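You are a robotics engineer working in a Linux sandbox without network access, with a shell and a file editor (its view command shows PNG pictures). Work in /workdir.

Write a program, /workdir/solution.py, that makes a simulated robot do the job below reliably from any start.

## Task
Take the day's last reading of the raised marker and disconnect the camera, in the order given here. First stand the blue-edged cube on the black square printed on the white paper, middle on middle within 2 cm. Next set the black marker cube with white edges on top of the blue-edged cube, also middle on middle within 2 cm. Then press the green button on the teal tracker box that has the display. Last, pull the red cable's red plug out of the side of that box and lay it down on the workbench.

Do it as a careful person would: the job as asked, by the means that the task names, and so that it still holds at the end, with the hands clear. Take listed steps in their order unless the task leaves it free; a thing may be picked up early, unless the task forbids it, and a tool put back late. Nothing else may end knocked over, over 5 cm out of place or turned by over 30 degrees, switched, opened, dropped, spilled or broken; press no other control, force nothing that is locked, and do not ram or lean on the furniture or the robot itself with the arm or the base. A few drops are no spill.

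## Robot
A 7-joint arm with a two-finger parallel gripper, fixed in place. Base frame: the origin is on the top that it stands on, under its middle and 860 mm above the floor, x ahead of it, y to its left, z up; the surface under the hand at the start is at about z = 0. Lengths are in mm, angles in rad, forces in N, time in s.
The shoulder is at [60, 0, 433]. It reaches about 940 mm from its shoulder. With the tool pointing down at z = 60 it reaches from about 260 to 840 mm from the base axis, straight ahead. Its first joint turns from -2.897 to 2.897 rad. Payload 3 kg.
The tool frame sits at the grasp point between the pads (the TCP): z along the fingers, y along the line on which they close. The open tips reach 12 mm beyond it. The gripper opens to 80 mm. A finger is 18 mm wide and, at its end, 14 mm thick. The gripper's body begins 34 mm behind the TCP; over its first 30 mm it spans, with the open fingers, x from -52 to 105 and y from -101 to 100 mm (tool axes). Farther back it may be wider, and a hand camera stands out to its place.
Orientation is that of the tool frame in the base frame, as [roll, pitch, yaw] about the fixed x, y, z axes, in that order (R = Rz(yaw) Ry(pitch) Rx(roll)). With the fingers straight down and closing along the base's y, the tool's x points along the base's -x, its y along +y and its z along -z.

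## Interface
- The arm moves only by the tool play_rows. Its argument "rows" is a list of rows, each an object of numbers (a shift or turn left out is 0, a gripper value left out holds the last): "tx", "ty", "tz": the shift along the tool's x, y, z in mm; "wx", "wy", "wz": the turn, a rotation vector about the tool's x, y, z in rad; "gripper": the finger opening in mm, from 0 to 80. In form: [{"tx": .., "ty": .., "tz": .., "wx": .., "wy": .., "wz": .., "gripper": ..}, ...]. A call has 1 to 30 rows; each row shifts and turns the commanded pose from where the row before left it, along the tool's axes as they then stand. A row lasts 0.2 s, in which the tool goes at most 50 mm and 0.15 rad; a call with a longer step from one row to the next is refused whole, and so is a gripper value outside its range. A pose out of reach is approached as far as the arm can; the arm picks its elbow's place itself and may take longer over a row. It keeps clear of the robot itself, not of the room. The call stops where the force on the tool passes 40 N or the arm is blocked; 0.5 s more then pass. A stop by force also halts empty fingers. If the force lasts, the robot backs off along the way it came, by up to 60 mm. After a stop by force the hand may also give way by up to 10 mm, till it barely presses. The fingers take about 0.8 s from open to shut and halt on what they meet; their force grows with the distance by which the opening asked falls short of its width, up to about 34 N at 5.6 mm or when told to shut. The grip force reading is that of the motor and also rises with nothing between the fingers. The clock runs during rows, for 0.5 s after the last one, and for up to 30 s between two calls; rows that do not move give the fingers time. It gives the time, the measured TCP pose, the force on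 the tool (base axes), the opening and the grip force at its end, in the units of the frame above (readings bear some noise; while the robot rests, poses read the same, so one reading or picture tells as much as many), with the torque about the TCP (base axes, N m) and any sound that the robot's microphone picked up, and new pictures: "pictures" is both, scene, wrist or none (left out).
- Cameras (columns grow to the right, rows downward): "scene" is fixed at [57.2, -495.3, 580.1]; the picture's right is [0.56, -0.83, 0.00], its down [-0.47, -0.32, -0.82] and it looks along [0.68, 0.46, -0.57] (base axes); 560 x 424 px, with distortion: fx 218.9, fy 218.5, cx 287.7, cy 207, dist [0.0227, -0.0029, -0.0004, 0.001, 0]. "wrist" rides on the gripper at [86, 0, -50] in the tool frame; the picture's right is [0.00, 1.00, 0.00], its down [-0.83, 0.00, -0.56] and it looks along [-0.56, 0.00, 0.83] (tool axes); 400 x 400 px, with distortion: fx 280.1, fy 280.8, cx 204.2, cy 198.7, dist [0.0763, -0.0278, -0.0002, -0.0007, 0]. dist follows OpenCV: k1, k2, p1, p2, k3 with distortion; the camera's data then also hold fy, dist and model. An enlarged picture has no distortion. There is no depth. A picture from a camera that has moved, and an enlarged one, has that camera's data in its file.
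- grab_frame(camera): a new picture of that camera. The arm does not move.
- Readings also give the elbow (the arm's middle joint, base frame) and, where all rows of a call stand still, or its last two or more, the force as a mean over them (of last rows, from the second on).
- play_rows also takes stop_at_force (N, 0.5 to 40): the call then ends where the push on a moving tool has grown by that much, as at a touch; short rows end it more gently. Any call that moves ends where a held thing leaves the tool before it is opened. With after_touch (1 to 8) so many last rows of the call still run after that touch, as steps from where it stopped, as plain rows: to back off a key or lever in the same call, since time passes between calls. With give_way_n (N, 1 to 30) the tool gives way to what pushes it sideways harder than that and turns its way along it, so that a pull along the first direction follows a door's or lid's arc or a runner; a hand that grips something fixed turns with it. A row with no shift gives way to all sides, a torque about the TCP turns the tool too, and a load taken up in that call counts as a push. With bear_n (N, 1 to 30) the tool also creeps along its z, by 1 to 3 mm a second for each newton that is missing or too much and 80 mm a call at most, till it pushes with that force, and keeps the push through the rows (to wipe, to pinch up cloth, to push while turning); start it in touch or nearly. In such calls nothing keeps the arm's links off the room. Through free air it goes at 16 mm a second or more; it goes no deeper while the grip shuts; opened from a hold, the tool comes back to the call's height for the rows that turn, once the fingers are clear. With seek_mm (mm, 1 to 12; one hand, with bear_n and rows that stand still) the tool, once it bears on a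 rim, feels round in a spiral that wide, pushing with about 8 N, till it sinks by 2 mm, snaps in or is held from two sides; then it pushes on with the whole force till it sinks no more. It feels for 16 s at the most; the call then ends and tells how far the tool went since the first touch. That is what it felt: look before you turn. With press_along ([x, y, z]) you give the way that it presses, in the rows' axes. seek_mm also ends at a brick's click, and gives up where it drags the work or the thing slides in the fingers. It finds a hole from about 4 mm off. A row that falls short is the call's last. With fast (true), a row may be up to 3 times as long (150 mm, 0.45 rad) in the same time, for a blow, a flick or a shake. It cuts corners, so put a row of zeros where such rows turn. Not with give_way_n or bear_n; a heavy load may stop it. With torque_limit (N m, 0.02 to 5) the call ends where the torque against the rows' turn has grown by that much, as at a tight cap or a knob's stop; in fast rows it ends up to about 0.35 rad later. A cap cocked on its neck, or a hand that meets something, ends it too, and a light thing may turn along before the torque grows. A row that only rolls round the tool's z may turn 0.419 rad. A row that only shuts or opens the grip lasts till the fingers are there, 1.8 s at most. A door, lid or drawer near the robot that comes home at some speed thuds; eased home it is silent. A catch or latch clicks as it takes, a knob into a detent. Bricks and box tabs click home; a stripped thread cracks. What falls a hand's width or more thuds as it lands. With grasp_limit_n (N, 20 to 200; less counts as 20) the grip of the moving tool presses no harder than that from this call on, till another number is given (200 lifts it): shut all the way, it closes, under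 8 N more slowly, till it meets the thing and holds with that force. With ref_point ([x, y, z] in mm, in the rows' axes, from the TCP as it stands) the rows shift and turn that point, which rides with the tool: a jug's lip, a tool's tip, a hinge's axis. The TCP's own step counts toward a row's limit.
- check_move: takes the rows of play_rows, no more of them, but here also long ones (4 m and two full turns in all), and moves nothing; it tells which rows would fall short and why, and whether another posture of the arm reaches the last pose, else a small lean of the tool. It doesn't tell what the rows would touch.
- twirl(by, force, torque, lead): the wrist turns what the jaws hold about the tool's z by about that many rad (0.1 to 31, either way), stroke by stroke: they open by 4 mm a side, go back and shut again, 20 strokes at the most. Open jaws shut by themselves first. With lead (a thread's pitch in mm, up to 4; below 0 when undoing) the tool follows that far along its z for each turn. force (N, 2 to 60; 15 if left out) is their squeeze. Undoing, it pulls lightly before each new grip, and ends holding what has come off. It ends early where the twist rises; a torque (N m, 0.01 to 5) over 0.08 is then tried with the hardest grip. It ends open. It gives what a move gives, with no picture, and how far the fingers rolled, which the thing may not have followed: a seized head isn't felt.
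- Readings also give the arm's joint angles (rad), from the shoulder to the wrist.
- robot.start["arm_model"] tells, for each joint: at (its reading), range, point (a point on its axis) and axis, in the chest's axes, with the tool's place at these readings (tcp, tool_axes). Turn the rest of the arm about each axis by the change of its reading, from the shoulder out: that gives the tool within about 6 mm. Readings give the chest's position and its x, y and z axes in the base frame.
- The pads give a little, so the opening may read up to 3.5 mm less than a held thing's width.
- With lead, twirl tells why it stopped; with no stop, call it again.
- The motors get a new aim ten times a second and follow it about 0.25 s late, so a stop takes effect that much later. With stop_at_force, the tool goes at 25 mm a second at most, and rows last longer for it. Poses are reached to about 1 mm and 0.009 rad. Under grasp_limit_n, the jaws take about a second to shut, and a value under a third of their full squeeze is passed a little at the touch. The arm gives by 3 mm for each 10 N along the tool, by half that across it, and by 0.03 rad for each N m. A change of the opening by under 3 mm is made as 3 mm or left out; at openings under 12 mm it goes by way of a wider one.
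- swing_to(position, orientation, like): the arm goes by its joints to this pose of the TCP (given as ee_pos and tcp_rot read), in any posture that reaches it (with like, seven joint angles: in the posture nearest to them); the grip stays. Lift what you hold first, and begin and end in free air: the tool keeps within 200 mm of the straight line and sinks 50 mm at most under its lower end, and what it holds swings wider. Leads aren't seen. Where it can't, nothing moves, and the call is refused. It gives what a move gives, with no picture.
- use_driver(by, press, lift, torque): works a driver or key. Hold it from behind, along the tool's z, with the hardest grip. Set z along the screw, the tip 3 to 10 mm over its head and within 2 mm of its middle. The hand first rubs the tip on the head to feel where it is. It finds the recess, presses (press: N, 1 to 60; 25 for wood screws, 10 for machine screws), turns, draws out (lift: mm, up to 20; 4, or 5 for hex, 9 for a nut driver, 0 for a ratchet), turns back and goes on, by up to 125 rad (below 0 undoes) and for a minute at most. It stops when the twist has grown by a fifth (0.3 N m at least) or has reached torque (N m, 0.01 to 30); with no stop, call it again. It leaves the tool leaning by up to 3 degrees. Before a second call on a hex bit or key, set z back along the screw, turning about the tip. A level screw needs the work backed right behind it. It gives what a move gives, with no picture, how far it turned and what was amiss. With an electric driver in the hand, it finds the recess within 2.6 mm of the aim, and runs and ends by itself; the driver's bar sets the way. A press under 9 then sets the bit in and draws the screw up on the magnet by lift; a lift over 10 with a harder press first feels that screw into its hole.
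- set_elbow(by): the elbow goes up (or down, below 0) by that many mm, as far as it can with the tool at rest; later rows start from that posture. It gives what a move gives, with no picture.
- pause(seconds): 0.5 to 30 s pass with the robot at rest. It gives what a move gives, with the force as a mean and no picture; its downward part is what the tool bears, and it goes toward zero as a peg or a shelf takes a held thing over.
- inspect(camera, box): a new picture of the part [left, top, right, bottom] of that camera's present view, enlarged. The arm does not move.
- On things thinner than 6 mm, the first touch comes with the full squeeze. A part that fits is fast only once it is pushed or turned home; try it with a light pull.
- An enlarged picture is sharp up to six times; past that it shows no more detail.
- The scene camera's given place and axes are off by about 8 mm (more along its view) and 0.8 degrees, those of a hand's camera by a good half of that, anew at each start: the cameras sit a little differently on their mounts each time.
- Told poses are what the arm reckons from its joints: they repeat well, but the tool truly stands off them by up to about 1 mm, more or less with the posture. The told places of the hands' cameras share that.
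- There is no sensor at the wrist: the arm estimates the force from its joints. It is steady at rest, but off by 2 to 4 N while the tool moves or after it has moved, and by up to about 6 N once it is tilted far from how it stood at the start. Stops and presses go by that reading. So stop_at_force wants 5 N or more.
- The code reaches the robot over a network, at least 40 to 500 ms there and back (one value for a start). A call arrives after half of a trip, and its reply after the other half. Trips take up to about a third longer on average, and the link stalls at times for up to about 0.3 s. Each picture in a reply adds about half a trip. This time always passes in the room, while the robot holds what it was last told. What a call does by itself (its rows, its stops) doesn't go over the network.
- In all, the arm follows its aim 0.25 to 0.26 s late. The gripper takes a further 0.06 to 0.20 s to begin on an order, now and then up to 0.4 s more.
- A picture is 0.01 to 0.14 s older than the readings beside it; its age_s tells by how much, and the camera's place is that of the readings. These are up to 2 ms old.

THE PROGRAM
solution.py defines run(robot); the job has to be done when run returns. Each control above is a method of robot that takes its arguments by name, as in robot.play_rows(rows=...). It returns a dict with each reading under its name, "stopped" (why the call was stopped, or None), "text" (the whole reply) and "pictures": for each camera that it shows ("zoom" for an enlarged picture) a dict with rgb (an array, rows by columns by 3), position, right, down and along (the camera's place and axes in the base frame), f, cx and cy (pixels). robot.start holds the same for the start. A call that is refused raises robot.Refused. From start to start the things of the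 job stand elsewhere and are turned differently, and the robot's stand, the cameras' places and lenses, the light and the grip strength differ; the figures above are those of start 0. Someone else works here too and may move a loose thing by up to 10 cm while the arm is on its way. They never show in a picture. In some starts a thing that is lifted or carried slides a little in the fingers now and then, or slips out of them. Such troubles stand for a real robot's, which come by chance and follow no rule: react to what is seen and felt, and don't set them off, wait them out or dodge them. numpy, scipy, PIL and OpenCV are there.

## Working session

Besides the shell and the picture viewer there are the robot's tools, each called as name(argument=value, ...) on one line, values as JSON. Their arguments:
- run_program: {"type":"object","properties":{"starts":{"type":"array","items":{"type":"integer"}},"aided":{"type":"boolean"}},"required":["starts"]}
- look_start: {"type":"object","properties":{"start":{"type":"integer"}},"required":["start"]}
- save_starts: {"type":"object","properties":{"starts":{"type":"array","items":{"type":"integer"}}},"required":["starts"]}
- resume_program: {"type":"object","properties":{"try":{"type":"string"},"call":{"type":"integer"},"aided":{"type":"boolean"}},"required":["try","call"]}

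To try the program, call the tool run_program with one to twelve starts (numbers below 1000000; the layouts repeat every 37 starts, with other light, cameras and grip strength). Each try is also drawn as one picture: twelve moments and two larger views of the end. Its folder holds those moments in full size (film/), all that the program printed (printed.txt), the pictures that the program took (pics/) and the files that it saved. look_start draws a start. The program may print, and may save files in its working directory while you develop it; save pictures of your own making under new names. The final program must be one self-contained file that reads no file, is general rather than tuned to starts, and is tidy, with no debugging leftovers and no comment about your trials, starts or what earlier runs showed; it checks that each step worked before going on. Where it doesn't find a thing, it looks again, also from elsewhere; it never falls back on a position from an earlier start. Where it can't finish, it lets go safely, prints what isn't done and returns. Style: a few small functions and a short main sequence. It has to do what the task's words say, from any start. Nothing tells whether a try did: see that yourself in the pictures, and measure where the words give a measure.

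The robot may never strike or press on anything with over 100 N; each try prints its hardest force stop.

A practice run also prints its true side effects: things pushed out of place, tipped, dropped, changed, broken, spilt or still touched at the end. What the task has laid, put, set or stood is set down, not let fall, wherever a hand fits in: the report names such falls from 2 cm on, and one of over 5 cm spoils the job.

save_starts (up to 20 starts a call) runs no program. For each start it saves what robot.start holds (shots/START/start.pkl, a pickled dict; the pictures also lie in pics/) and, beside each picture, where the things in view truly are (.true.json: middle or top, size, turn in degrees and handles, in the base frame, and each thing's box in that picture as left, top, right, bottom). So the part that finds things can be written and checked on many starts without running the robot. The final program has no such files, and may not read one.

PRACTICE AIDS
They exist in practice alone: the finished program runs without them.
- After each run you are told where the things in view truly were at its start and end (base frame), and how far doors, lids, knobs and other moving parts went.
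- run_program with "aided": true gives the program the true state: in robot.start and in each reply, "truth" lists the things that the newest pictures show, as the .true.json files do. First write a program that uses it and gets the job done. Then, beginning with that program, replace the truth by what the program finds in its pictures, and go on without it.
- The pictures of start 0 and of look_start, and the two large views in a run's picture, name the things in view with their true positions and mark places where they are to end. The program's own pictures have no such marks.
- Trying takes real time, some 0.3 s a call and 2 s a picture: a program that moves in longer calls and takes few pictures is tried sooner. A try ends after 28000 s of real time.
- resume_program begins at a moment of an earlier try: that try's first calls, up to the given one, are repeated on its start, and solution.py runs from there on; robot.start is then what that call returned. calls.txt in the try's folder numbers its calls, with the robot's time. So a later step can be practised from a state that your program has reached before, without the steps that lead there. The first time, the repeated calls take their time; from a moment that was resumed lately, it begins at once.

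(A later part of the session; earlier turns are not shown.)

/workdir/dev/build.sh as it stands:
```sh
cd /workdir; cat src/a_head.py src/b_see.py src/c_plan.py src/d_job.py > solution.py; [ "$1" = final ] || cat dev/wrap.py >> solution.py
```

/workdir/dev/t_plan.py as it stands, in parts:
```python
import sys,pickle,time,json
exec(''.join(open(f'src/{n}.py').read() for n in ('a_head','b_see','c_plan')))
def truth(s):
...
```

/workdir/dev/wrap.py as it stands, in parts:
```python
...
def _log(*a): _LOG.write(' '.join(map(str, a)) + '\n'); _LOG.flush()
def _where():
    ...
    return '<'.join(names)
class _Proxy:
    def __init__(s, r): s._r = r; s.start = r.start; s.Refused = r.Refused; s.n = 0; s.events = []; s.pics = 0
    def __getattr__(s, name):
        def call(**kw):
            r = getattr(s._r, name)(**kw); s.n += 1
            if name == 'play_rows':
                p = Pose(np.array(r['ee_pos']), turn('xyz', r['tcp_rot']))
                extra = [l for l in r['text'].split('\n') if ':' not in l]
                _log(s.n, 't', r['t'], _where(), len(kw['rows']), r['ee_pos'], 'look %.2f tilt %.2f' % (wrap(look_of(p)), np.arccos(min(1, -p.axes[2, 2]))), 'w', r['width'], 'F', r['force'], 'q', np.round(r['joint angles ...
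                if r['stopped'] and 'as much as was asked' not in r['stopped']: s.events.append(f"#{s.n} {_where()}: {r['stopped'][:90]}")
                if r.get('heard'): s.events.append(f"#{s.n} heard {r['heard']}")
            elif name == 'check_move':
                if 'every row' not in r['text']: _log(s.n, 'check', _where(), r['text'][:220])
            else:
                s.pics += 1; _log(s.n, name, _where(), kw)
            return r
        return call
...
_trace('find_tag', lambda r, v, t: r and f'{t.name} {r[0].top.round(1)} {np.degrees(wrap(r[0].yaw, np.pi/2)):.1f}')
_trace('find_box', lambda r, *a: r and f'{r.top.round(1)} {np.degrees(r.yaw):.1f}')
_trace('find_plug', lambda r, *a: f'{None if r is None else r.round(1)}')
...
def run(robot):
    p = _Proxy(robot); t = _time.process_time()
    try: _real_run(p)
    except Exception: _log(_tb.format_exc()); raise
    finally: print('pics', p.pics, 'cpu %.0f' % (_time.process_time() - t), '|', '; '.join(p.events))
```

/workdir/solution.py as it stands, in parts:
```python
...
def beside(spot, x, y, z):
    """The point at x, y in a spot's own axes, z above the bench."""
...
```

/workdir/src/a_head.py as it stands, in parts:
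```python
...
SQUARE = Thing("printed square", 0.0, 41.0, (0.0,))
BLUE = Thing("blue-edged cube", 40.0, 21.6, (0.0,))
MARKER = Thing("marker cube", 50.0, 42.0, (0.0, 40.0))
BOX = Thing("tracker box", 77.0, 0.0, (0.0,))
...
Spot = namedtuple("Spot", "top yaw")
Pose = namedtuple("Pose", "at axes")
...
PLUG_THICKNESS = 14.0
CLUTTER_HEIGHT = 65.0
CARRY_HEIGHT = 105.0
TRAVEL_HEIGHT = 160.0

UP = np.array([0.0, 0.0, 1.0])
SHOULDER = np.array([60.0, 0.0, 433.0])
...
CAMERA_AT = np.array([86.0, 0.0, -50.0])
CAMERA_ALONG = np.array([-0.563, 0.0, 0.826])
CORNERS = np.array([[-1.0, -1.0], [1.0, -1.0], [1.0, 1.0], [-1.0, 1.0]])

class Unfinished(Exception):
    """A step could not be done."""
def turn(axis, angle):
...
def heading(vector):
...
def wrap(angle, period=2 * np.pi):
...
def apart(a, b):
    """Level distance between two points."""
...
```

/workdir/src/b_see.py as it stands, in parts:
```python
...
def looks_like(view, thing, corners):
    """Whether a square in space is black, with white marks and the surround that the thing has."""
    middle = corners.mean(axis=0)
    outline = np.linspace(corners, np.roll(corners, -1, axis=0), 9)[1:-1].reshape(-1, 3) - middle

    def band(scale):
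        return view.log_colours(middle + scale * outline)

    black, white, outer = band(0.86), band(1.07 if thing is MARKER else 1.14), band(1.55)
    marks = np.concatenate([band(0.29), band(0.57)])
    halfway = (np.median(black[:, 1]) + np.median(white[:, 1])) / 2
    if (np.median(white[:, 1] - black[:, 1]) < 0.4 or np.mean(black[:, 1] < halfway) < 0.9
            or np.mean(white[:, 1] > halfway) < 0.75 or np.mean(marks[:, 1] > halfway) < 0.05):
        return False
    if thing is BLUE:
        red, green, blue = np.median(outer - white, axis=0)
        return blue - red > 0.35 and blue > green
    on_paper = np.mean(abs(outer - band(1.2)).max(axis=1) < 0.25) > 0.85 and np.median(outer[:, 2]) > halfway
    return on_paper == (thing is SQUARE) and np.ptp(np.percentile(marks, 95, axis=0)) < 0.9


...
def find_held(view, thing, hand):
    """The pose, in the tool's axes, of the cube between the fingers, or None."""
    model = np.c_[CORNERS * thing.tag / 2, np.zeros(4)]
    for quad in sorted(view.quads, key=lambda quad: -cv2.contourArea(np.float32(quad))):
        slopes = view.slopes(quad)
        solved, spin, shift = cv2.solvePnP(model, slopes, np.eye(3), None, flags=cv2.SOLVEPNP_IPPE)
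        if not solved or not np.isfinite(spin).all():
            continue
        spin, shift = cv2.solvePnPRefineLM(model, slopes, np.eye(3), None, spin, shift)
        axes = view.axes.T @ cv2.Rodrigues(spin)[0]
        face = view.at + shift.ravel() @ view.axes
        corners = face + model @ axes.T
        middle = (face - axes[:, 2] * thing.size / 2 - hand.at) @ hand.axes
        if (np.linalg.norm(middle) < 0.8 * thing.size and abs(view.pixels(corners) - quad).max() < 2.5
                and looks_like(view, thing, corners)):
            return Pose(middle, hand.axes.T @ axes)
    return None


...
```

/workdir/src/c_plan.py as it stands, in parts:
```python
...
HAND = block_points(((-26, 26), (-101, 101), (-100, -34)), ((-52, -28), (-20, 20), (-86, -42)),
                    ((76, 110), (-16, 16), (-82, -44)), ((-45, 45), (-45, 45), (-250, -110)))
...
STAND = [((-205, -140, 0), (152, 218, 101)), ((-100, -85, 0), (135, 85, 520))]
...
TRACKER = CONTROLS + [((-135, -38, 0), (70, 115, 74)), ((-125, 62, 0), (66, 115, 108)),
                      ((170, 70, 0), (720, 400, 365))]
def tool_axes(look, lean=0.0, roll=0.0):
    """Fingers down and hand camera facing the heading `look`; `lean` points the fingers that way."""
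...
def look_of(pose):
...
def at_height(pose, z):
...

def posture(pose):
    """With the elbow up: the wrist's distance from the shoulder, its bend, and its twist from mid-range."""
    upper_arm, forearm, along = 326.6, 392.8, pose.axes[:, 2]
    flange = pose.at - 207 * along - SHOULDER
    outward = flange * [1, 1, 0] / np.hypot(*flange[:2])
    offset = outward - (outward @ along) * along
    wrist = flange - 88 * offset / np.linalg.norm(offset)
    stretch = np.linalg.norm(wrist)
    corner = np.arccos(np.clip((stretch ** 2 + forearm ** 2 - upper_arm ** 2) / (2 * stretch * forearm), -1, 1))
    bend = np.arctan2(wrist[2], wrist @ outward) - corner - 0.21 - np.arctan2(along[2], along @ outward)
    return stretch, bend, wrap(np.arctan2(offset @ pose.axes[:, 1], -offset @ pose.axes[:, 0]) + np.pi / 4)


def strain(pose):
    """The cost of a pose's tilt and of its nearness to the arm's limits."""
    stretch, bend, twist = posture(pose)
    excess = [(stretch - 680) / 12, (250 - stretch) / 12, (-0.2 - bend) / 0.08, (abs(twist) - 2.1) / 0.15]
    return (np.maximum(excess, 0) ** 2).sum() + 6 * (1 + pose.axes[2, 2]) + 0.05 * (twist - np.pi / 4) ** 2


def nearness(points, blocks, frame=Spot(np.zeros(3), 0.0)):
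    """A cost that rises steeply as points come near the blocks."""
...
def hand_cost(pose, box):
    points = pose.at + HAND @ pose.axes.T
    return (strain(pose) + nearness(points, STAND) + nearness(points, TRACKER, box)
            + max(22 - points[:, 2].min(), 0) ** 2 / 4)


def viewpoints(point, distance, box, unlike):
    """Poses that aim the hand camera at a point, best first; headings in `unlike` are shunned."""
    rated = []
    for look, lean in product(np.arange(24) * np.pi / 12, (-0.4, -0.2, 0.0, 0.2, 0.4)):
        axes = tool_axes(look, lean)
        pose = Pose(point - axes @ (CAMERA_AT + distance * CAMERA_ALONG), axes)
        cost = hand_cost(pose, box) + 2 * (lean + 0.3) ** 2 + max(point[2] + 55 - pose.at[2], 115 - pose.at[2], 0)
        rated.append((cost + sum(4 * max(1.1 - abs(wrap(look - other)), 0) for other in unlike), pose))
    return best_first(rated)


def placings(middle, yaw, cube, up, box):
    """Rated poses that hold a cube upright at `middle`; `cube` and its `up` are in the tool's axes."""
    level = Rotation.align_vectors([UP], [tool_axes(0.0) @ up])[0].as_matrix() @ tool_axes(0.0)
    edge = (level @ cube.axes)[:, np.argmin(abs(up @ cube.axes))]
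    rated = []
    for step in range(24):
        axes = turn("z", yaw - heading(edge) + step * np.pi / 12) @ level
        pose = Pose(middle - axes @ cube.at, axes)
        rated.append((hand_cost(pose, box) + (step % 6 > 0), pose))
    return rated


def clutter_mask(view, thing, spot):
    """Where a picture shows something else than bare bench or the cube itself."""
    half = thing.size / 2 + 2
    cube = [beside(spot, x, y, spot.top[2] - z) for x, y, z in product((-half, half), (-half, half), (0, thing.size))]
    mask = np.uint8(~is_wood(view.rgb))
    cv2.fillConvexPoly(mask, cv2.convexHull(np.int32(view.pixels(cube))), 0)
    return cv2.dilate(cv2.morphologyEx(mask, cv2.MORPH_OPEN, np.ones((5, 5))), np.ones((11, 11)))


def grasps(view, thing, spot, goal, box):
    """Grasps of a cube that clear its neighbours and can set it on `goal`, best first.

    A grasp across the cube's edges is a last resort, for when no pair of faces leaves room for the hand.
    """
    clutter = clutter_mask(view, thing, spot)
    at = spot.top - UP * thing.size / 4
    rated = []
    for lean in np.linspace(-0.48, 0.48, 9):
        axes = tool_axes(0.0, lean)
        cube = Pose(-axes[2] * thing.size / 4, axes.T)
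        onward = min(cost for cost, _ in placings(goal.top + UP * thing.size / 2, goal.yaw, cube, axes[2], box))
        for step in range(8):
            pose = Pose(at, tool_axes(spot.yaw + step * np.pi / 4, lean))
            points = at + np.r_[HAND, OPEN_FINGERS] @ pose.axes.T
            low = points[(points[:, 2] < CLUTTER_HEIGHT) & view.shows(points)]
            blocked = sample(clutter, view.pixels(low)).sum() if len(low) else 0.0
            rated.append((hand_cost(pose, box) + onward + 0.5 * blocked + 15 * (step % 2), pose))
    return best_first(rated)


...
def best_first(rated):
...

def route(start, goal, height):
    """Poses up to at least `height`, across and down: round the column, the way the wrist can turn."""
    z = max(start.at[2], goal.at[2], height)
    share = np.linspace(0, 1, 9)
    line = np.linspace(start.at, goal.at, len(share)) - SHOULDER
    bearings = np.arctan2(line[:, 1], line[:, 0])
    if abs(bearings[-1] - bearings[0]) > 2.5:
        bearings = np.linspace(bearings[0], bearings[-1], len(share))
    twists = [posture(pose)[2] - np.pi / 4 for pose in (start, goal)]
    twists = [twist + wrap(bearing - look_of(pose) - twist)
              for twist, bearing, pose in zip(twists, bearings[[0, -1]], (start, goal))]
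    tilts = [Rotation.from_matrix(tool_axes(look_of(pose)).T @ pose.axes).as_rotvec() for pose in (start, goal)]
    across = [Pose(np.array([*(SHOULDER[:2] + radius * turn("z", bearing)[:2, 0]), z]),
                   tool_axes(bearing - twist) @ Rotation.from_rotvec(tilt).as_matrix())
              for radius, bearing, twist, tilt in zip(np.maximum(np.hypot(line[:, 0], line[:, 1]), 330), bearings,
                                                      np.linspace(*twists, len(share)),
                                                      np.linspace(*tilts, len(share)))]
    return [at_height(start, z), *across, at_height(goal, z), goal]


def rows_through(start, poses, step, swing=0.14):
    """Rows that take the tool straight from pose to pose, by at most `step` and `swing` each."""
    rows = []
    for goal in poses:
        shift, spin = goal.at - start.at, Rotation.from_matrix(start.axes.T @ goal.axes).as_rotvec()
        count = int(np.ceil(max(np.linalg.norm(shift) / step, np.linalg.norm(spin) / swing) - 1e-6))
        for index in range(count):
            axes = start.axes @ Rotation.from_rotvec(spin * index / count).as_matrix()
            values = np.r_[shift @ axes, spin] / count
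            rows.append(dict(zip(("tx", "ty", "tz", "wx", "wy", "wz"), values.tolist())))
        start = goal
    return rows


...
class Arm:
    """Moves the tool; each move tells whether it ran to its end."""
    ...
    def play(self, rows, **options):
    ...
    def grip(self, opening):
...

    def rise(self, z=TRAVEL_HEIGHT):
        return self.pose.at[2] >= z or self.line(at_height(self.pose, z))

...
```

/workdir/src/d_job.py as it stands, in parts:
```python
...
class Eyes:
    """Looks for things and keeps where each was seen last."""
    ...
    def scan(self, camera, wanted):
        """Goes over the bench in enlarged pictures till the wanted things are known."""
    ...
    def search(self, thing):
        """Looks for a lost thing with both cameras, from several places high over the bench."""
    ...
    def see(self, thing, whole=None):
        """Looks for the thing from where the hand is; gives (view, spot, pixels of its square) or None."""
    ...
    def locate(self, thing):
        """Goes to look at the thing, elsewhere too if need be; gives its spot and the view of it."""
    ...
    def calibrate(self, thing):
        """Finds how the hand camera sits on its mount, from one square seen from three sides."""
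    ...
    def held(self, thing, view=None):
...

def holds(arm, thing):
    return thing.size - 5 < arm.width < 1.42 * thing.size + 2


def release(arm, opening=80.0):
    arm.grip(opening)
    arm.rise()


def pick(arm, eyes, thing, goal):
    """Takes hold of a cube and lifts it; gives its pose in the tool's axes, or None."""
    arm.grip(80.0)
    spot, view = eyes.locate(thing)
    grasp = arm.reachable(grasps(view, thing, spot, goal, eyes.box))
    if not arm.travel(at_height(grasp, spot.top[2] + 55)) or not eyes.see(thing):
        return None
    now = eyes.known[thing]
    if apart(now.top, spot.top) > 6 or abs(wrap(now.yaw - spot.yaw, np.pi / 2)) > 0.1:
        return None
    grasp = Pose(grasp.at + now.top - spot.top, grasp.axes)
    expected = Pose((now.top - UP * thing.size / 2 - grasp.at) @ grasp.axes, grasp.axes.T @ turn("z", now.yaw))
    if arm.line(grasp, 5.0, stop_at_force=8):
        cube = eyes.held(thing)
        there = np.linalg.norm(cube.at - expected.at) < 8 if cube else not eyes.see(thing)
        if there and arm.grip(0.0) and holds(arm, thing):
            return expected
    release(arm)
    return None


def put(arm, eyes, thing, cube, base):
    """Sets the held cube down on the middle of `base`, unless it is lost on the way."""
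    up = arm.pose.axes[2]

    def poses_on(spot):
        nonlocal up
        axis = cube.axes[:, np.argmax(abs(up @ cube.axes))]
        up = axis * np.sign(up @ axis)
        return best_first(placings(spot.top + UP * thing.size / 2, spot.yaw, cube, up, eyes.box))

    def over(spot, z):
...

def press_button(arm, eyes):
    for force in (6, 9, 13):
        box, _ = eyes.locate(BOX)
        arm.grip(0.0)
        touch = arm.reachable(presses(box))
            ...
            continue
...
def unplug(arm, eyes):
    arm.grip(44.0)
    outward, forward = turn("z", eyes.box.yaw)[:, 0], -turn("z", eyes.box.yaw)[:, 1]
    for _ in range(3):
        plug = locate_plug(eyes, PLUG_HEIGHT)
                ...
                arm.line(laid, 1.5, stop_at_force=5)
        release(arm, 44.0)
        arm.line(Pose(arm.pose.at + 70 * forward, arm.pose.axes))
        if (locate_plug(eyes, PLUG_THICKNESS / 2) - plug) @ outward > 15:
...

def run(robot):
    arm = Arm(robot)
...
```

```bash
cd /workdir && mkdir -p old && cp -r src old/src_v1 && python3 - <<'E'
import re
def sub(path, old, new):
    s=open(path).read()
    assert s.count(old)==1, (path, old[:50], s.count(old))
    open(path,'w').write(s.replace(old,new))
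A,B,C,D=[f'src/{n}.py' for n in ('a_head','b_see','c_plan','d_job')]
sub(A,'CARRY_HEIGHT = 105.0\n','CARRY_HEIGHT = 105.0\nLIFT_HEIGHT = 125.0\n')
sub(A,'CAMERA_ALONG = np.array([-0.563, 0.0, 0.826])\n','SIGHT_LINE = np.array([-0.454, 0.0, 0.891])  # passes what the fingers hold\n')
sub(B,'''    if thing is BLUE:
        red, green, blue = np.median(outer - white, axis=0)
        return blue - red > 0.35 and blue > green
''','''    red, green, blue = np.median(outer - white, axis=0)
    on_blue = blue - red > 0.35 and blue > green
    if on_blue or thing is BLUE:
        return on_blue and thing is BLUE
''')
sub(B,'''    """The pose, in the tool's axes, of the cube between the fingers, or None."""''','''    """The pose, in the tool's axes and with its z upward, of the cube between the fingers, or None."""''')
sub(B,'''            return Pose(middle, hand.axes.T @ axes)
''','''            return Pose(middle, hand.axes.T @ (axes * np.copysign(1, axes[2]))[:, np.argsort(abs(axes[2]))])
''')
sub(C,'''def posture(pose):''','''def hover(pose):
    """Drawn back from a pose so far that the hand camera sees past a held cube to its place."""
    return Pose(pose.at - pose.axes @ [25, 0, 80], pose.axes)


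def posture(pose):''')
sub(C,'''    """The cost of a pose's tilt and of its nearness to the arm's limits."""
    stretch, bend, twist = posture(pose)
    excess = [(stretch - 680) / 12, (250 - stretch) / 12, (-0.2 - bend) / 0.08, (abs(twist) - 2.1) / 0.15]
    return (np.maximum(excess, 0) ** 2).sum() + 6 * (1 + pose.axes[2, 2]) + 0.05 * (twist - np.pi / 4) ** 2
''','''    """The cost of a pose's nearness to the arm's limits."""
    stretch, bend, twist = posture(pose)
    excess = [(stretch - 680) / 12, (250 - stretch) / 12, (-0.2 - bend) / 0.08, (0.2 - bend) / 0.3,
              (abs(twist) - 2.1) / 0.15]
    return (np.maximum(excess, 0) ** 2).sum() + 0.05 * (twist - np.pi / 4) ** 2
''')
sub(C,'''    points = pose.at + HAND @ pose.axes.T
    return (strain(pose) + nearness(points, STAND) + nearness(points, TRACKER, box)
            + max(22 - points[:, 2].min(), 0) ** 2 / 4)
''','''    """The cost of a pose: strain, tilt, and nearness to the stand, the tracker and the bench."""
    points = pose.at + HAND @ pose.axes.T
    return (strain(pose) + 6 * (1 + pose.axes[2, 2]) + nearness(points, STAND) + nearness(points, TRACKER, box)
            + (max(55 - points[:, 2].min(), 0) / 20) ** 4)
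''')
sub(C,'distance * CAMERA_ALONG','distance * SIGHT_LINE')
s=open(C).read()
i=s.index('def placings('); j=s.index('def clutter_mask(')
s=s[:i]+'''def placings(thing, cube, goal, box):
    """Rated poses that stand a cube on the spot `goal`; `cube` is its pose in the tool's axes."""
    level = Rotation.align_vectors([UP], [tool_axes(0.0) @ cube.axes[:, 2]])[0].as_matrix() @ tool_axes(0.0)
    rated = []
    for step in range(24):
        axes = turn("z", goal.yaw - heading(level @ cube.axes[:, 0]) + step * np.pi / 12) @ level
        pose = Pose(goal.top + UP * thing.size / 2 - axes @ cube.at, axes)
        rated.append((hand_cost(pose, box) + strain(hover(pose)) + 0.4 * (step % 6 > 0), pose))
    return rated


'''+s[j:]
i=s.index('def route('); j=s.index('def rows_through(')
s=s[:i]+'''def route(start, goal, height):
    """Poses up to at least `height`, across and down: round the column, the way the wrist can turn."""
    def between(first, last):
        return np.linspace(first, last, 9)

    ends = (start, goal)
    line = between(*(at_height(pose, max(pose.at[2], height)).at - SHOULDER for pose in ends))
    bearings = np.arctan2(line[:, 1], line[:, 0])
    if abs(bearings[-1] - bearings[0]) > 2.5:
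        bearings = between(bearings[0], bearings[-1])
    twists = [posture(pose)[2] - np.pi / 4 for pose in ends]
    twists = [twist + wrap(bearing - look_of(pose) - twist)
              for twist, bearing, pose in zip(twists, bearings[[0, -1]], ends)]
    tilts = [Rotation.from_matrix(tool_axes(look_of(pose)).T @ pose.axes).as_rotvec() for pose in ends]
    across = [Pose(SHOULDER + turn("z", bearing) @ [max(np.hypot(x, y), 330), 0, z],
                   tool_axes(bearing - twist) @ Rotation.from_rotvec(tilt).as_matrix())
              for (x, y, z), bearing, twist, tilt in zip(line, bearings, between(*twists), between(*tilts))]
    up, down = (at_height(pose, max(pose.at[2], min(height, LIFT_HEIGHT))) for pose in ends)
    return [up, *across, down, goal]


'''+s[j:]
i=s.index('    def rise(')
s=s[:i]+'''    def rise(self):
        return self.pose.at[2] >= LIFT_HEIGHT or self.line(at_height(self.pose, LIFT_HEIGHT))

    def travel(self, goal, height=TRAVEL_HEIGHT):
        done = self.play(rows_through(self.pose, route(self.pose, goal, height), 40.0))
        return done and np.linalg.norm(self.pose.at - goal.at) < 8

    def unwind(self):
        """Goes back to the posture that the arm began in."""
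        start = self.robot.start
        self.travel(Pose(np.array(start["ee_pos"], float), turn("xyz", start["tcp_rot"])))
        self.reading = self.robot.swing_to(position=start["ee_pos"], orientation=start["tcp_rot"],
                                           like=start["joint angles"])

    def reachable(self, poses, height=TRAVEL_HEIGHT, approach=lambda pose: pose):
        """The first of the poses that the arm can travel to, if need be after unwinding."""
        for _ in range(2):
            for pose in poses[:30]:
                rows = rows_through(self.pose, [*route(self.pose, approach(pose), height), pose], 1000.0, 1.0)
                if "fall short" not in self.robot.check_move(rows=rows)["text"]:
                    return pose
            self.unwind()
        raise Unfinished("a place is out of the arm's reach")

'''
s=s.replace("placings(goal.top + UP * thing.size / 2, goal.yaw, cube, axes[2], box)","placings(thing, cube, goal, box)")
open(C,'w').write(s)

s=open(D).read()
i=s.index('def holds('); j=s.index('def press_button(')
s=s[:i]+'''def holds(arm, thing):
    return thing.size - 5 < arm.width < 1.42 * thing.size + 2


def let_go(arm):
    """Lowers whatever is held till it stands, opens the fingers and lifts the hand clear."""
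    if 5 < arm.width < 76 and arm.reading["grasp_force"] > 8:
        arm.line(at_height(arm.pose, 15.0), 2.0, stop_at_force=6)
    arm.grip(min(arm.width + 24, 80.0))
    arm.rise()


def pick(arm, eyes, thing, goal):
    """Takes hold of a cube; gives its pose in the tool's axes, or None."""
    arm.grip(80.0)
    spot, view = eyes.locate(thing)
    grasp = arm.reachable(grasps(view, thing, spot, goal, eyes.box))
    if not arm.travel(at_height(grasp, spot.top[2] + 55)) or not eyes.see(thing):
        return None
    now = eyes.known[thing]
    if apart(now.top, spot.top) > 6 or abs(wrap(now.yaw - spot.yaw, np.pi / 2)) > 0.1:
        return None
    grasp = Pose(grasp.at + now.top - spot.top, grasp.axes)
    expected = Pose((now.top - UP * thing.size / 2 - grasp.at) @ grasp.axes, grasp.axes.T @ turn("z", now.yaw))
    if arm.line(grasp, 5.0, stop_at_force=8):
        cube = eyes.held(thing)
        there = np.linalg.norm(cube.at - expected.at) < 8 if cube else not eyes.see(thing)
        if there and arm.grip(0.0) and holds(arm, thing):
            return expected
    arm.grip(80.0)
    arm.rise()
    return None


def carry(arm, eyes, thing, cube, goal):
    """Brings the held cube to hover by a spot; tells whether it got there with the cube."""
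    for height in (CARRY_HEIGHT, TRAVEL_HEIGHT):
        pose = arm.reachable(best_first(placings(thing, cube, goal, eyes.box)), height, hover)
        if arm.travel(hover(pose), height) or not holds(arm, thing):
            break
    return holds(arm, thing)


def carry_to(arm, eyes, thing, cube, base):
    """Carries the held cube till it hovers by `base`, wherever that is by now."""
    for attempt in range(4):
        goal = eyes.known[base]
        if not carry(arm, eyes, thing, cube, goal):
            return False
        seen = eyes.see(base)
        if (seen or attempt) and apart(eyes.known[base].top, goal.top) < 30:
            return True
        if not seen:
            eyes.locate(base)
    raise Unfinished(f"the {base.name} does not stay in one place")


def bring_down(arm, eyes, thing, cube, goal):
    """Brings the held cube to just over the middle of a spot, making up for any slide in the fingers."""
    for gap in (16.0, 6.0):
        cube = eyes.held(thing) or cube
        pose = min((pose for _, pose in placings(thing, cube, goal, eyes.box)),
                   key=lambda pose: abs(wrap(look_of(pose) - look_of(arm.pose))))
        if not holds(arm, thing) or not arm.line(at_height(pose, pose.at[2] + gap), 5.0, stop_at_force=8):
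            return


def stands_on(eyes, thing, base, within):
    if thing not in eyes.known:
        return False
    above, below = eyes.known[thing].top, eyes.known[base].top
    return abs(above[2] - below[2] - thing.size) < 5 and apart(above, below) < within


def move(arm, eyes, thing, base):
    """One try at setting a cube on `base`, and a look at where it has ended."""
    cube = pick(arm, eyes, thing, eyes.known[base])
    if not cube:
        return
    origin = Spot(eyes.known[thing].top * [1, 1, 0], eyes.known[thing].yaw)
    if carry_to(arm, eyes, thing, cube, base):
        if base is SQUARE or stands_on(eyes, base, SQUARE, TOLERANCE):
            bring_down(arm, eyes, thing, cube, eyes.known[base])
        elif carry(arm, eyes, thing, cube, origin):
            bring_down(arm, eyes, thing, cube, origin)
    let_go(arm)
    eyes.known[thing] = Spot(at_height(arm.pose, thing.size).at, origin.yaw)
    eyes.locate(thing)


def stack_cubes(arm, eyes):
    for attempt in range(14):
        within = min(7.0 + attempt, TOLERANCE)
        if not stands_on(eyes, BLUE, SQUARE, within):
            move(arm, eyes, BLUE, SQUARE)
        elif not stands_on(eyes, MARKER, BLUE, within):
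            move(arm, eyes, MARKER, BLUE)
        else:
            return
    raise Unfinished("the cubes do not stay in place")


'''+s[j:]
s=s.replace("        release(arm, 44.0)\n","        arm.grip(44.0)\n        arm.rise()\n")
i=s.index('def run(')
s=s[:i]+'''def survey(arm, eyes):
    eyes.scan("scene", [SQUARE, BLUE, MARKER, BOX])
    for thing in (BOX, SQUARE):
        if thing not in eyes.known:
            eyes.search(thing)
    for thing in (BLUE, BLUE, SQUARE):
        if eyes.calibrate(thing):
            return


def run(robot):
    arm = Arm(robot)
    eyes = Eyes(robot, arm)
    steps = [survey, stack_cubes, press_button, unplug]
    try:
        while steps:
            steps[0](arm, eyes)
            steps.pop(0)
    except (Unfinished, robot.Refused) as trouble:
        let_go(arm)
        print("Not done:", ", ".join(step.__name__.replace("_", " ") for step in steps), "-", trouble)
'''
open(D,'w').write(s)
sub(A,'CLUTTER_HEIGHT = 65.0\n','TOLERANCE = 15.0\nCLUTTER_HEIGHT = 65.0\n')
E
sed -i 's/^        arm.line(Pose(arm.pose.at + 70 \* forward, arm.pose.axes))/        arm.line(Pose(arm.pose.at + 70 * forward, arm.pose.axes))/' src/d_job.py
python3 dev/t_plan.py $(seq 0 36)
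```

```text
0 B [c0 d446 b0.26 tw0.7 ln-0.12] M [c0 d644 b0.65 tw1.4 ln0.00]  press [c2 d363 b-0.18 tw-0.8 ln0.31] vbox [c0 d406 b0.86 tw0.9 ln-0.20] vm [c0 d661 b1.24 tw0.8 ln-0.20] 0.8
1 B [c0 d316 b0.05 tw0.5 ln-0.24] M [c0 d384 b0.12 tw0.9 ln-0.12]  press [c2 d363 b-0.18 tw-0.8 ln0.31] vbox [c0 d406 b0.86 tw0.9 ln-0.20] vm [c0 d360 b0.75 tw0.8 ln-0.20] 0.8
2 B [c0 d539 b0.22 tw1.3 ln0.12] M [c0 d465 b0.18 tw1.3 ln0.00]  press [c2 d367 b-0.12 tw-1.0 ln0.31] vbox [c0 d405 b0.86 tw0.7 ln-0.20] vm [c0 d470 b0.87 tw0.7 ln-0.20] 0.8
3 B [c0 d483 b0.60 tw0.9 ln-0.36] M [c0 d338 b0.25 tw1.2 ln-0.36]  press [c4 d696 b0.25 tw1.1 ln0.61] vbox [c0 d648 b0.77 tw0.9 ln0.20] vm [c0 d264 b0.71 tw0.9 ln-0.20] 0.8
4 B [c0 d364 b0.03 tw0.2 ln-0.12] M [c0 d431 b0.21 tw1.5 ln-0.12]  press [c2 d363 b-0.17 tw-0.8 ln0.31] vbox [c0 d406 b0.86 tw0.9 ln-0.20] vm [c0 d418 b0.81 tw0.8 ln-0.20] 0.7
5 B [c1 d670 b1.23 tw0.7 ln-0.48] M [c1 d502 b0.75 tw0.4 ln-0.48]  press [c9 d705 b0.30 tw1.1 ln0.61] vbox [c0 d659 b0.80 tw0.9 ln0.20] vm [c0 d420 b0.81 tw0.8 ln-0.20] 0.8
6 B [c0 d360 b0.18 tw0.7 ln-0.24] M [c0 d316 b0.08 tw0.6 ln-0.24]  press [c0 d683 b0.47 tw0.5 ln0.31] vbox [c0 d684 b1.13 tw0.7 ln0.00] vm [c0 d260 b0.71 tw0.7 ln-0.20] 0.8
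7 B [c0 d380 b0.08 tw1.2 ln-0.12] M [c0 d554 b0.40 tw1.4 ln0.00]  press [c2 d363 b-0.18 tw-0.8 ln0.31] vbox [c0 d406 b0.86 tw0.9 ln-0.20] vm [c0 d567 b1.02 tw0.7 ln-0.20] 0.8
8 B [c0 d424 b0.13 tw-1.3 ln0.12] M [c0 d668 b0.59 tw0.6 ln0.12]  press [c2 d367 b-0.12 tw-1.0 ln0.31] vbox [c0 d405 b0.86 tw0.7 ln-0.20] vm [c0 d625 b0.92 tw0.7 ln0.00] 0.7
9 B [c1 d304 b-0.01 tw1.2 ln-0.24] M [c0 d362 b0.21 tw0.7 ln-0.24]  press [c2 d363 b-0.17 tw-0.8 ln0.31] vbox [c0 d406 b0.86 tw0.9 ln-0.20] vm [c0 d312 b0.72 tw0.7 ln-0.20] 0.7
10 B [c1 d434 b0.54 tw1.4 ln-0.48] M [c1 d689 b0.40 tw0.5 ln0.36]  press [c1 d410 b0.00 tw2.1 ln-0.31] vbox [c0 d449 b0.90 tw0.7 ln-0.20] vm [c0 d679 b1.08 tw0.8 ln0.00] 0.7
11 B [c0 d466 b0.18 tw-0.9 ln0.12] M [c0 d680 b0.65 tw0.4 ln0.12]  press [c2 d366 b-0.12 tw-1.0 ln0.31] vbox [c0 d405 b0.86 tw0.7 ln-0.20] vm [c0 d636 b0.94 tw0.7 ln0.00] 0.7
12 B [c1 d297 b-0.07 tw1.5 ln-0.24] M [c0 d492 b0.24 tw0.4 ln0.00]  press [c2 d363 b-0.17 tw-0.8 ln0.31] vbox [c0 d406 b0.86 tw0.9 ln-0.20] vm [c0 d500 b0.91 tw0.7 ln-0.20] 0.7
13 B [c0 d420 b0.33 tw0.7 ln-0.24] M [c0 d330 b0.11 tw1.1 ln-0.24]  press [c1 d683 b0.30 tw0.7 ln0.46] vbox [c0 d624 b0.70 tw0.8 ln0.20] vm [c0 d278 b0.71 tw0.8 ln-0.20] 0.7
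14 B [c0 d510 b0.27 tw0.8 ln0.00] M [c0 d529 b0.33 tw0.7 ln0.00]  press [c2 d363 b-0.18 tw-0.8 ln0.31] vbox [c0 d406 b0.86 tw0.9 ln-0.20] vm [c0 d540 b0.97 tw0.8 ln-0.20] 0.7
15 B [c0 d378 b0.18 tw1.4 ln-0.24] M [c0 d320 b0.09 tw0.7 ln-0.24]  press [c0 d664 b0.44 tw0.8 ln0.31] vbox [c0 d662 b1.06 tw0.7 ln0.00] vm [c0 d264 b0.71 tw0.7 ln-0.20] 0.7
16 B [c0 d491 b0.54 tw1.5 ln-0.36] M [c0 d354 b0.18 tw1.0 ln-0.24]  press [c1 d681 b0.30 tw0.7 ln0.46] vbox [c0 d622 b0.70 tw0.9 ln0.20] vm [c0 d305 b0.72 tw0.7 ln-0.20] 0.7
17 B [c0 d384 b0.10 tw0.6 ln-0.12] M [c0 d446 b0.26 tw1.3 ln-0.12]  press [c2 d363 b-0.18 tw-0.8 ln0.31] vbox [c0 d406 b0.86 tw0.9 ln-0.20] vm [c0 d431 b0.82 tw0.8 ln-0.20] 0.7
18 B [c0 d378 b0.06 tw1.4 ln-0.12] M [c0 d613 b0.55 tw1.5 ln0.00]  press [c2 d363 b-0.18 tw-0.8 ln0.31] vbox [c0 d406 b0.86 tw0.9 ln-0.20] vm [c0 d629 b1.15 tw0.8 ln-0.20] 0.7
19 B [c0 d524 b0.30 tw1.6 ln0.00] M [c0 d462 b0.17 tw0.5 ln0.00]  press [c2 d363 b-0.18 tw-0.8 ln0.31] vbox [c0 d406 b0.86 tw0.9 ln-0.20] vm [c0 d467 b0.87 tw0.7 ln-0.20] 0.7
20 B [c0 d443 b0.22 tw0.1 ln-0.12] M [c1 d280 b-0.07 tw1.3 ln-0.24]  press [c2 d363 b-0.18 tw-0.8 ln0.31] vbox [c0 d406 b0.86 tw0.9 ln-0.20] vm [c0 d303 b0.92 tw0.7 ln-0.40] 0.7
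21 B [c0 d461 b0.15 tw1.0 ln0.00] M [c0 d628 b0.60 tw1.3 ln0.00]  press [c2 d363 b-0.17 tw-0.8 ln0.31] vbox [c0 d406 b0.86 tw0.9 ln-0.20] vm [c0 d645 b1.19 tw0.8 ln-0.20] 0.7
22 B [c0 d426 b0.28 tw1.5 ln-0.24] M [c0 d462 b0.45 tw0.8 ln-0.24]  press [c0 d681 b0.53 tw0.9 ln0.31] vbox [c0 d677 b1.11 tw0.8 ln0.00] vm [c0 d422 b0.81 tw0.8 ln-0.20] 0.7
23 B [c0 d572 b0.81 tw1.0 ln-0.36] M [c0 d324 b0.07 tw0.3 ln-0.24]  press [c4 d696 b0.26 tw1.1 ln0.61] vbox [c0 d649 b0.77 tw0.9 ln0.20] vm [c0 d274 b0.71 tw0.8 ln-0.20] 0.7
24 B [c0 d460 b0.28 tw0.5 ln-0.12] M [c0 d666 b0.72 tw0.5 ln0.00]  press [c2 d363 b-0.18 tw-0.8 ln0.31] vbox [c0 d406 b0.86 tw0.9 ln-0.20] vm [c0 d681 b1.29 tw0.4 ln-0.20] 0.7
25 B [c0 d342 b0.10 tw0.3 ln-0.24] M [c1 d690 b0.60 tw1.5 ln0.24]  press [c2 d367 b-0.12 tw-1.0 ln0.31] vbox [c0 d405 b0.86 tw0.7 ln-0.20] vm [c0 d658 b1.01 tw0.9 ln0.00] 0.6
26 B [c0 d379 b0.18 tw0.2 ln-0.24] M [c7 d249 b0.03 tw-1.8 ln0.48] diag press [c1 d684 b0.30 tw0.7 ln0.46] vbox [c0 d625 b0.71 tw0.8 ln0.20] vm [c1 d263 b0.78 tw-2.0 ln0.40] 0.6
27 B [c0 d361 b0.04 tw0.8 ln-0.12] M [c0 d477 b0.21 tw0.8 ln0.00]  press [c2 d363 b-0.17 tw-0.8 ln0.31] vbox [c0 d406 b0.86 tw0.9 ln-0.20] vm [c0 d484 b0.89 tw0.9 ln-0.20] 0.6
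28 B [c1 d519 b0.80 tw0.9 ln-0.48] M [c0 d518 b0.11 tw-0.1 ln0.24]  press [c1 d410 b0.00 tw2.1 ln-0.31] vbox [c0 d449 b0.90 tw0.7 ln-0.20] vm [c0 d552 b0.99 tw0.8 ln-0.20] 0.6
29 B [c0 d583 b0.46 tw0.0 ln0.00] M [c0 d665 b0.72 tw0.8 ln0.00]  press [c2 d363 b-0.18 tw-0.8 ln0.31] vbox [c0 d406 b0.86 tw0.9 ln-0.20] vm [c0 d677 b1.27 tw0.3 ln-0.20] 0.6
30 B [c0 d379 b0.07 tw1.3 ln-0.12] M [c0 d452 b0.15 tw1.0 ln0.00]  press [c2 d363 b-0.18 tw-0.8 ln0.31] vbox [c0 d406 b0.86 tw0.9 ln-0.20] vm [c0 d457 b0.85 tw0.8 ln-0.20] 0.6
31 B [c0 d420 b0.44 tw0.5 ln-0.36] M [c1 d265 b-0.01 tw1.6 ln-0.48]  press [c4 d696 b0.25 tw1.1 ln0.61] vbox [c0 d648 b0.77 tw0.9 ln0.20] vm [c0 d256 b0.91 tw0.7 ln-0.40] 0.5
32 B [c0 d455 b0.54 tw0.8 ln-0.36] M [c0 d338 b0.13 tw0.4 ln-0.24]  press [c4 d696 b0.25 tw1.1 ln0.61] vbox [c0 d648 b0.77 tw0.9 ln0.20] vm [c0 d288 b0.71 tw0.7 ln-0.20] 0.5
33 B [c0 d330 b0.03 tw0.1 ln-0.24] M [c0 d421 b0.21 tw1.1 ln-0.12]  press [c2 d363 b-0.17 tw-0.8 ln0.31] vbox [c0 d406 b0.86 tw0.9 ln-0.20] vm [c0 d402 b0.79 tw0.8 ln-0.20] 0.5
34 B [c1 d305 b0.00 tw0.4 ln-0.24] M [c0 d492 b0.24 tw0.4 ln0.00]  press [c2 d363 b-0.18 tw-0.8 ln0.31] vbox [c0 d406 b0.86 tw0.9 ln-0.20] vm [c0 d500 b0.91 tw0.9 ln-0.20] 0.8
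35 B [c0 d552 b0.68 tw1.5 ln-0.36] M [c0 d354 b0.29 tw0.4 ln-0.36]  press [c4 d698 b0.29 tw1.2 ln0.61] vbox [c0 d649 b0.77 tw0.7 ln0.20] vm [c0 d282 b0.71 tw0.8 ln-0.20] 0.8
36 B [c0 d370 b0.15 tw1.4 ln-0.24] M [c0 d516 b0.30 tw0.7 ln0.00]  press [c2 d363 b-0.18 tw-0.8 ln0.31] vbox [c0 d406 b0.86 tw0.9 ln-0.20] vm [c0 d526 b0.95 tw0.8 ln-0.20] 0.8
```

```bash
cd /workdir && python3 - <<'E'
def sub(path, old, new):
    s=open(path).read()
    assert s.count(old)==1, (path, old[:50], s.count(old))
    open(path,'w').write(s.replace(old,new))
D='src/d_job.py'
sub(D,'def move(arm, eyes, thing, base):','def move(arm, eyes, thing, base, within):')
sub(D,'stands_on(eyes, base, SQUARE, TOLERANCE)','stands_on(eyes, base, SQUARE, within)')
sub(D,'move(arm, eyes, BLUE, SQUARE)','move(arm, eyes, BLUE, SQUARE, within)')
sub(D,'move(arm, eyes, MARKER, BLUE)','move(arm, eyes, MARKER, BLUE, within)')
W='dev/wrap.py'
sub(W,'''            r = getattr(s._r, name)(**kw); s.n += 1
''','''            r = getattr(s._r, name)(**kw); s.n += 1
            if name == 'play_rows' and _BOX:
                p = s.pose; pts = []
                for row in kw['rows']:
                    p = Pose(p.at + p.axes @ [row.get(k, 0) for k in ('tx', 'ty', 'tz')], p.axes @ Rotation.from_rotvec([row.get(k, 0) for k in ('wx', 'wy', 'wz')]).as_matrix())
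                    pts.append(p.at + HAND @ p.axes.T)
                pts = np.concatenate(pts); loc = (pts - beside(_BOX[-1], 0, 0, 0)) @ turn('z', _BOX[-1].yaw)
                for key, q, blocks in (('post', loc, [((195, 110, 0), (215, 130, 360)), ((215, 85, 240), (420, 175, 330))]), ('box', loc, TRACKER[:-1]), ('stand', pts, STAND)):
                    g = min(np.linalg.norm(q - np.clip(q, *b), axis=1).min() for b in blocks)
                    if g < s.gaps.get(key, (999,))[0]: s.gaps[key] = (int(g), s.n)
            if 'ee_pos' in r: s.pose = Pose(np.array(r['ee_pos']), turn('xyz', r['tcp_rot']))
''')
sub(W,"s.events = []; s.pics = 0","s.events = []; s.pics = 0; s.gaps = {}; s.pose = Pose(np.array(r.start['ee_pos']), turn('xyz', r.start['tcp_rot']))")
sub(W,"class _Proxy:","_BOX = []\nclass _Proxy:")
sub(W,"lambda r, *a: r and f'{r.top.round(1)} {np.degrees(r.yaw):.1f}'","lambda r, *a: r and (_BOX.append(r) or f'{r.top.round(1)} {np.degrees(r.yaw):.1f}')")
sub(W,"'|', '; '.join(p.events))","p.gaps, '|', '; '.join(p.events))")
sub(W,"                s.pics += 1; _log(s.n, name, _where(), kw)","                s.pics += 1; _log(s.n, name, _where(), kw)\n                if name == 'swing_to': s.events.append(f'#{s.n} SWING')")
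E
sh dev/build.sh && python3 -m pyflakes solution.py 2>/dev/null | head
```

```text
(no output)
```

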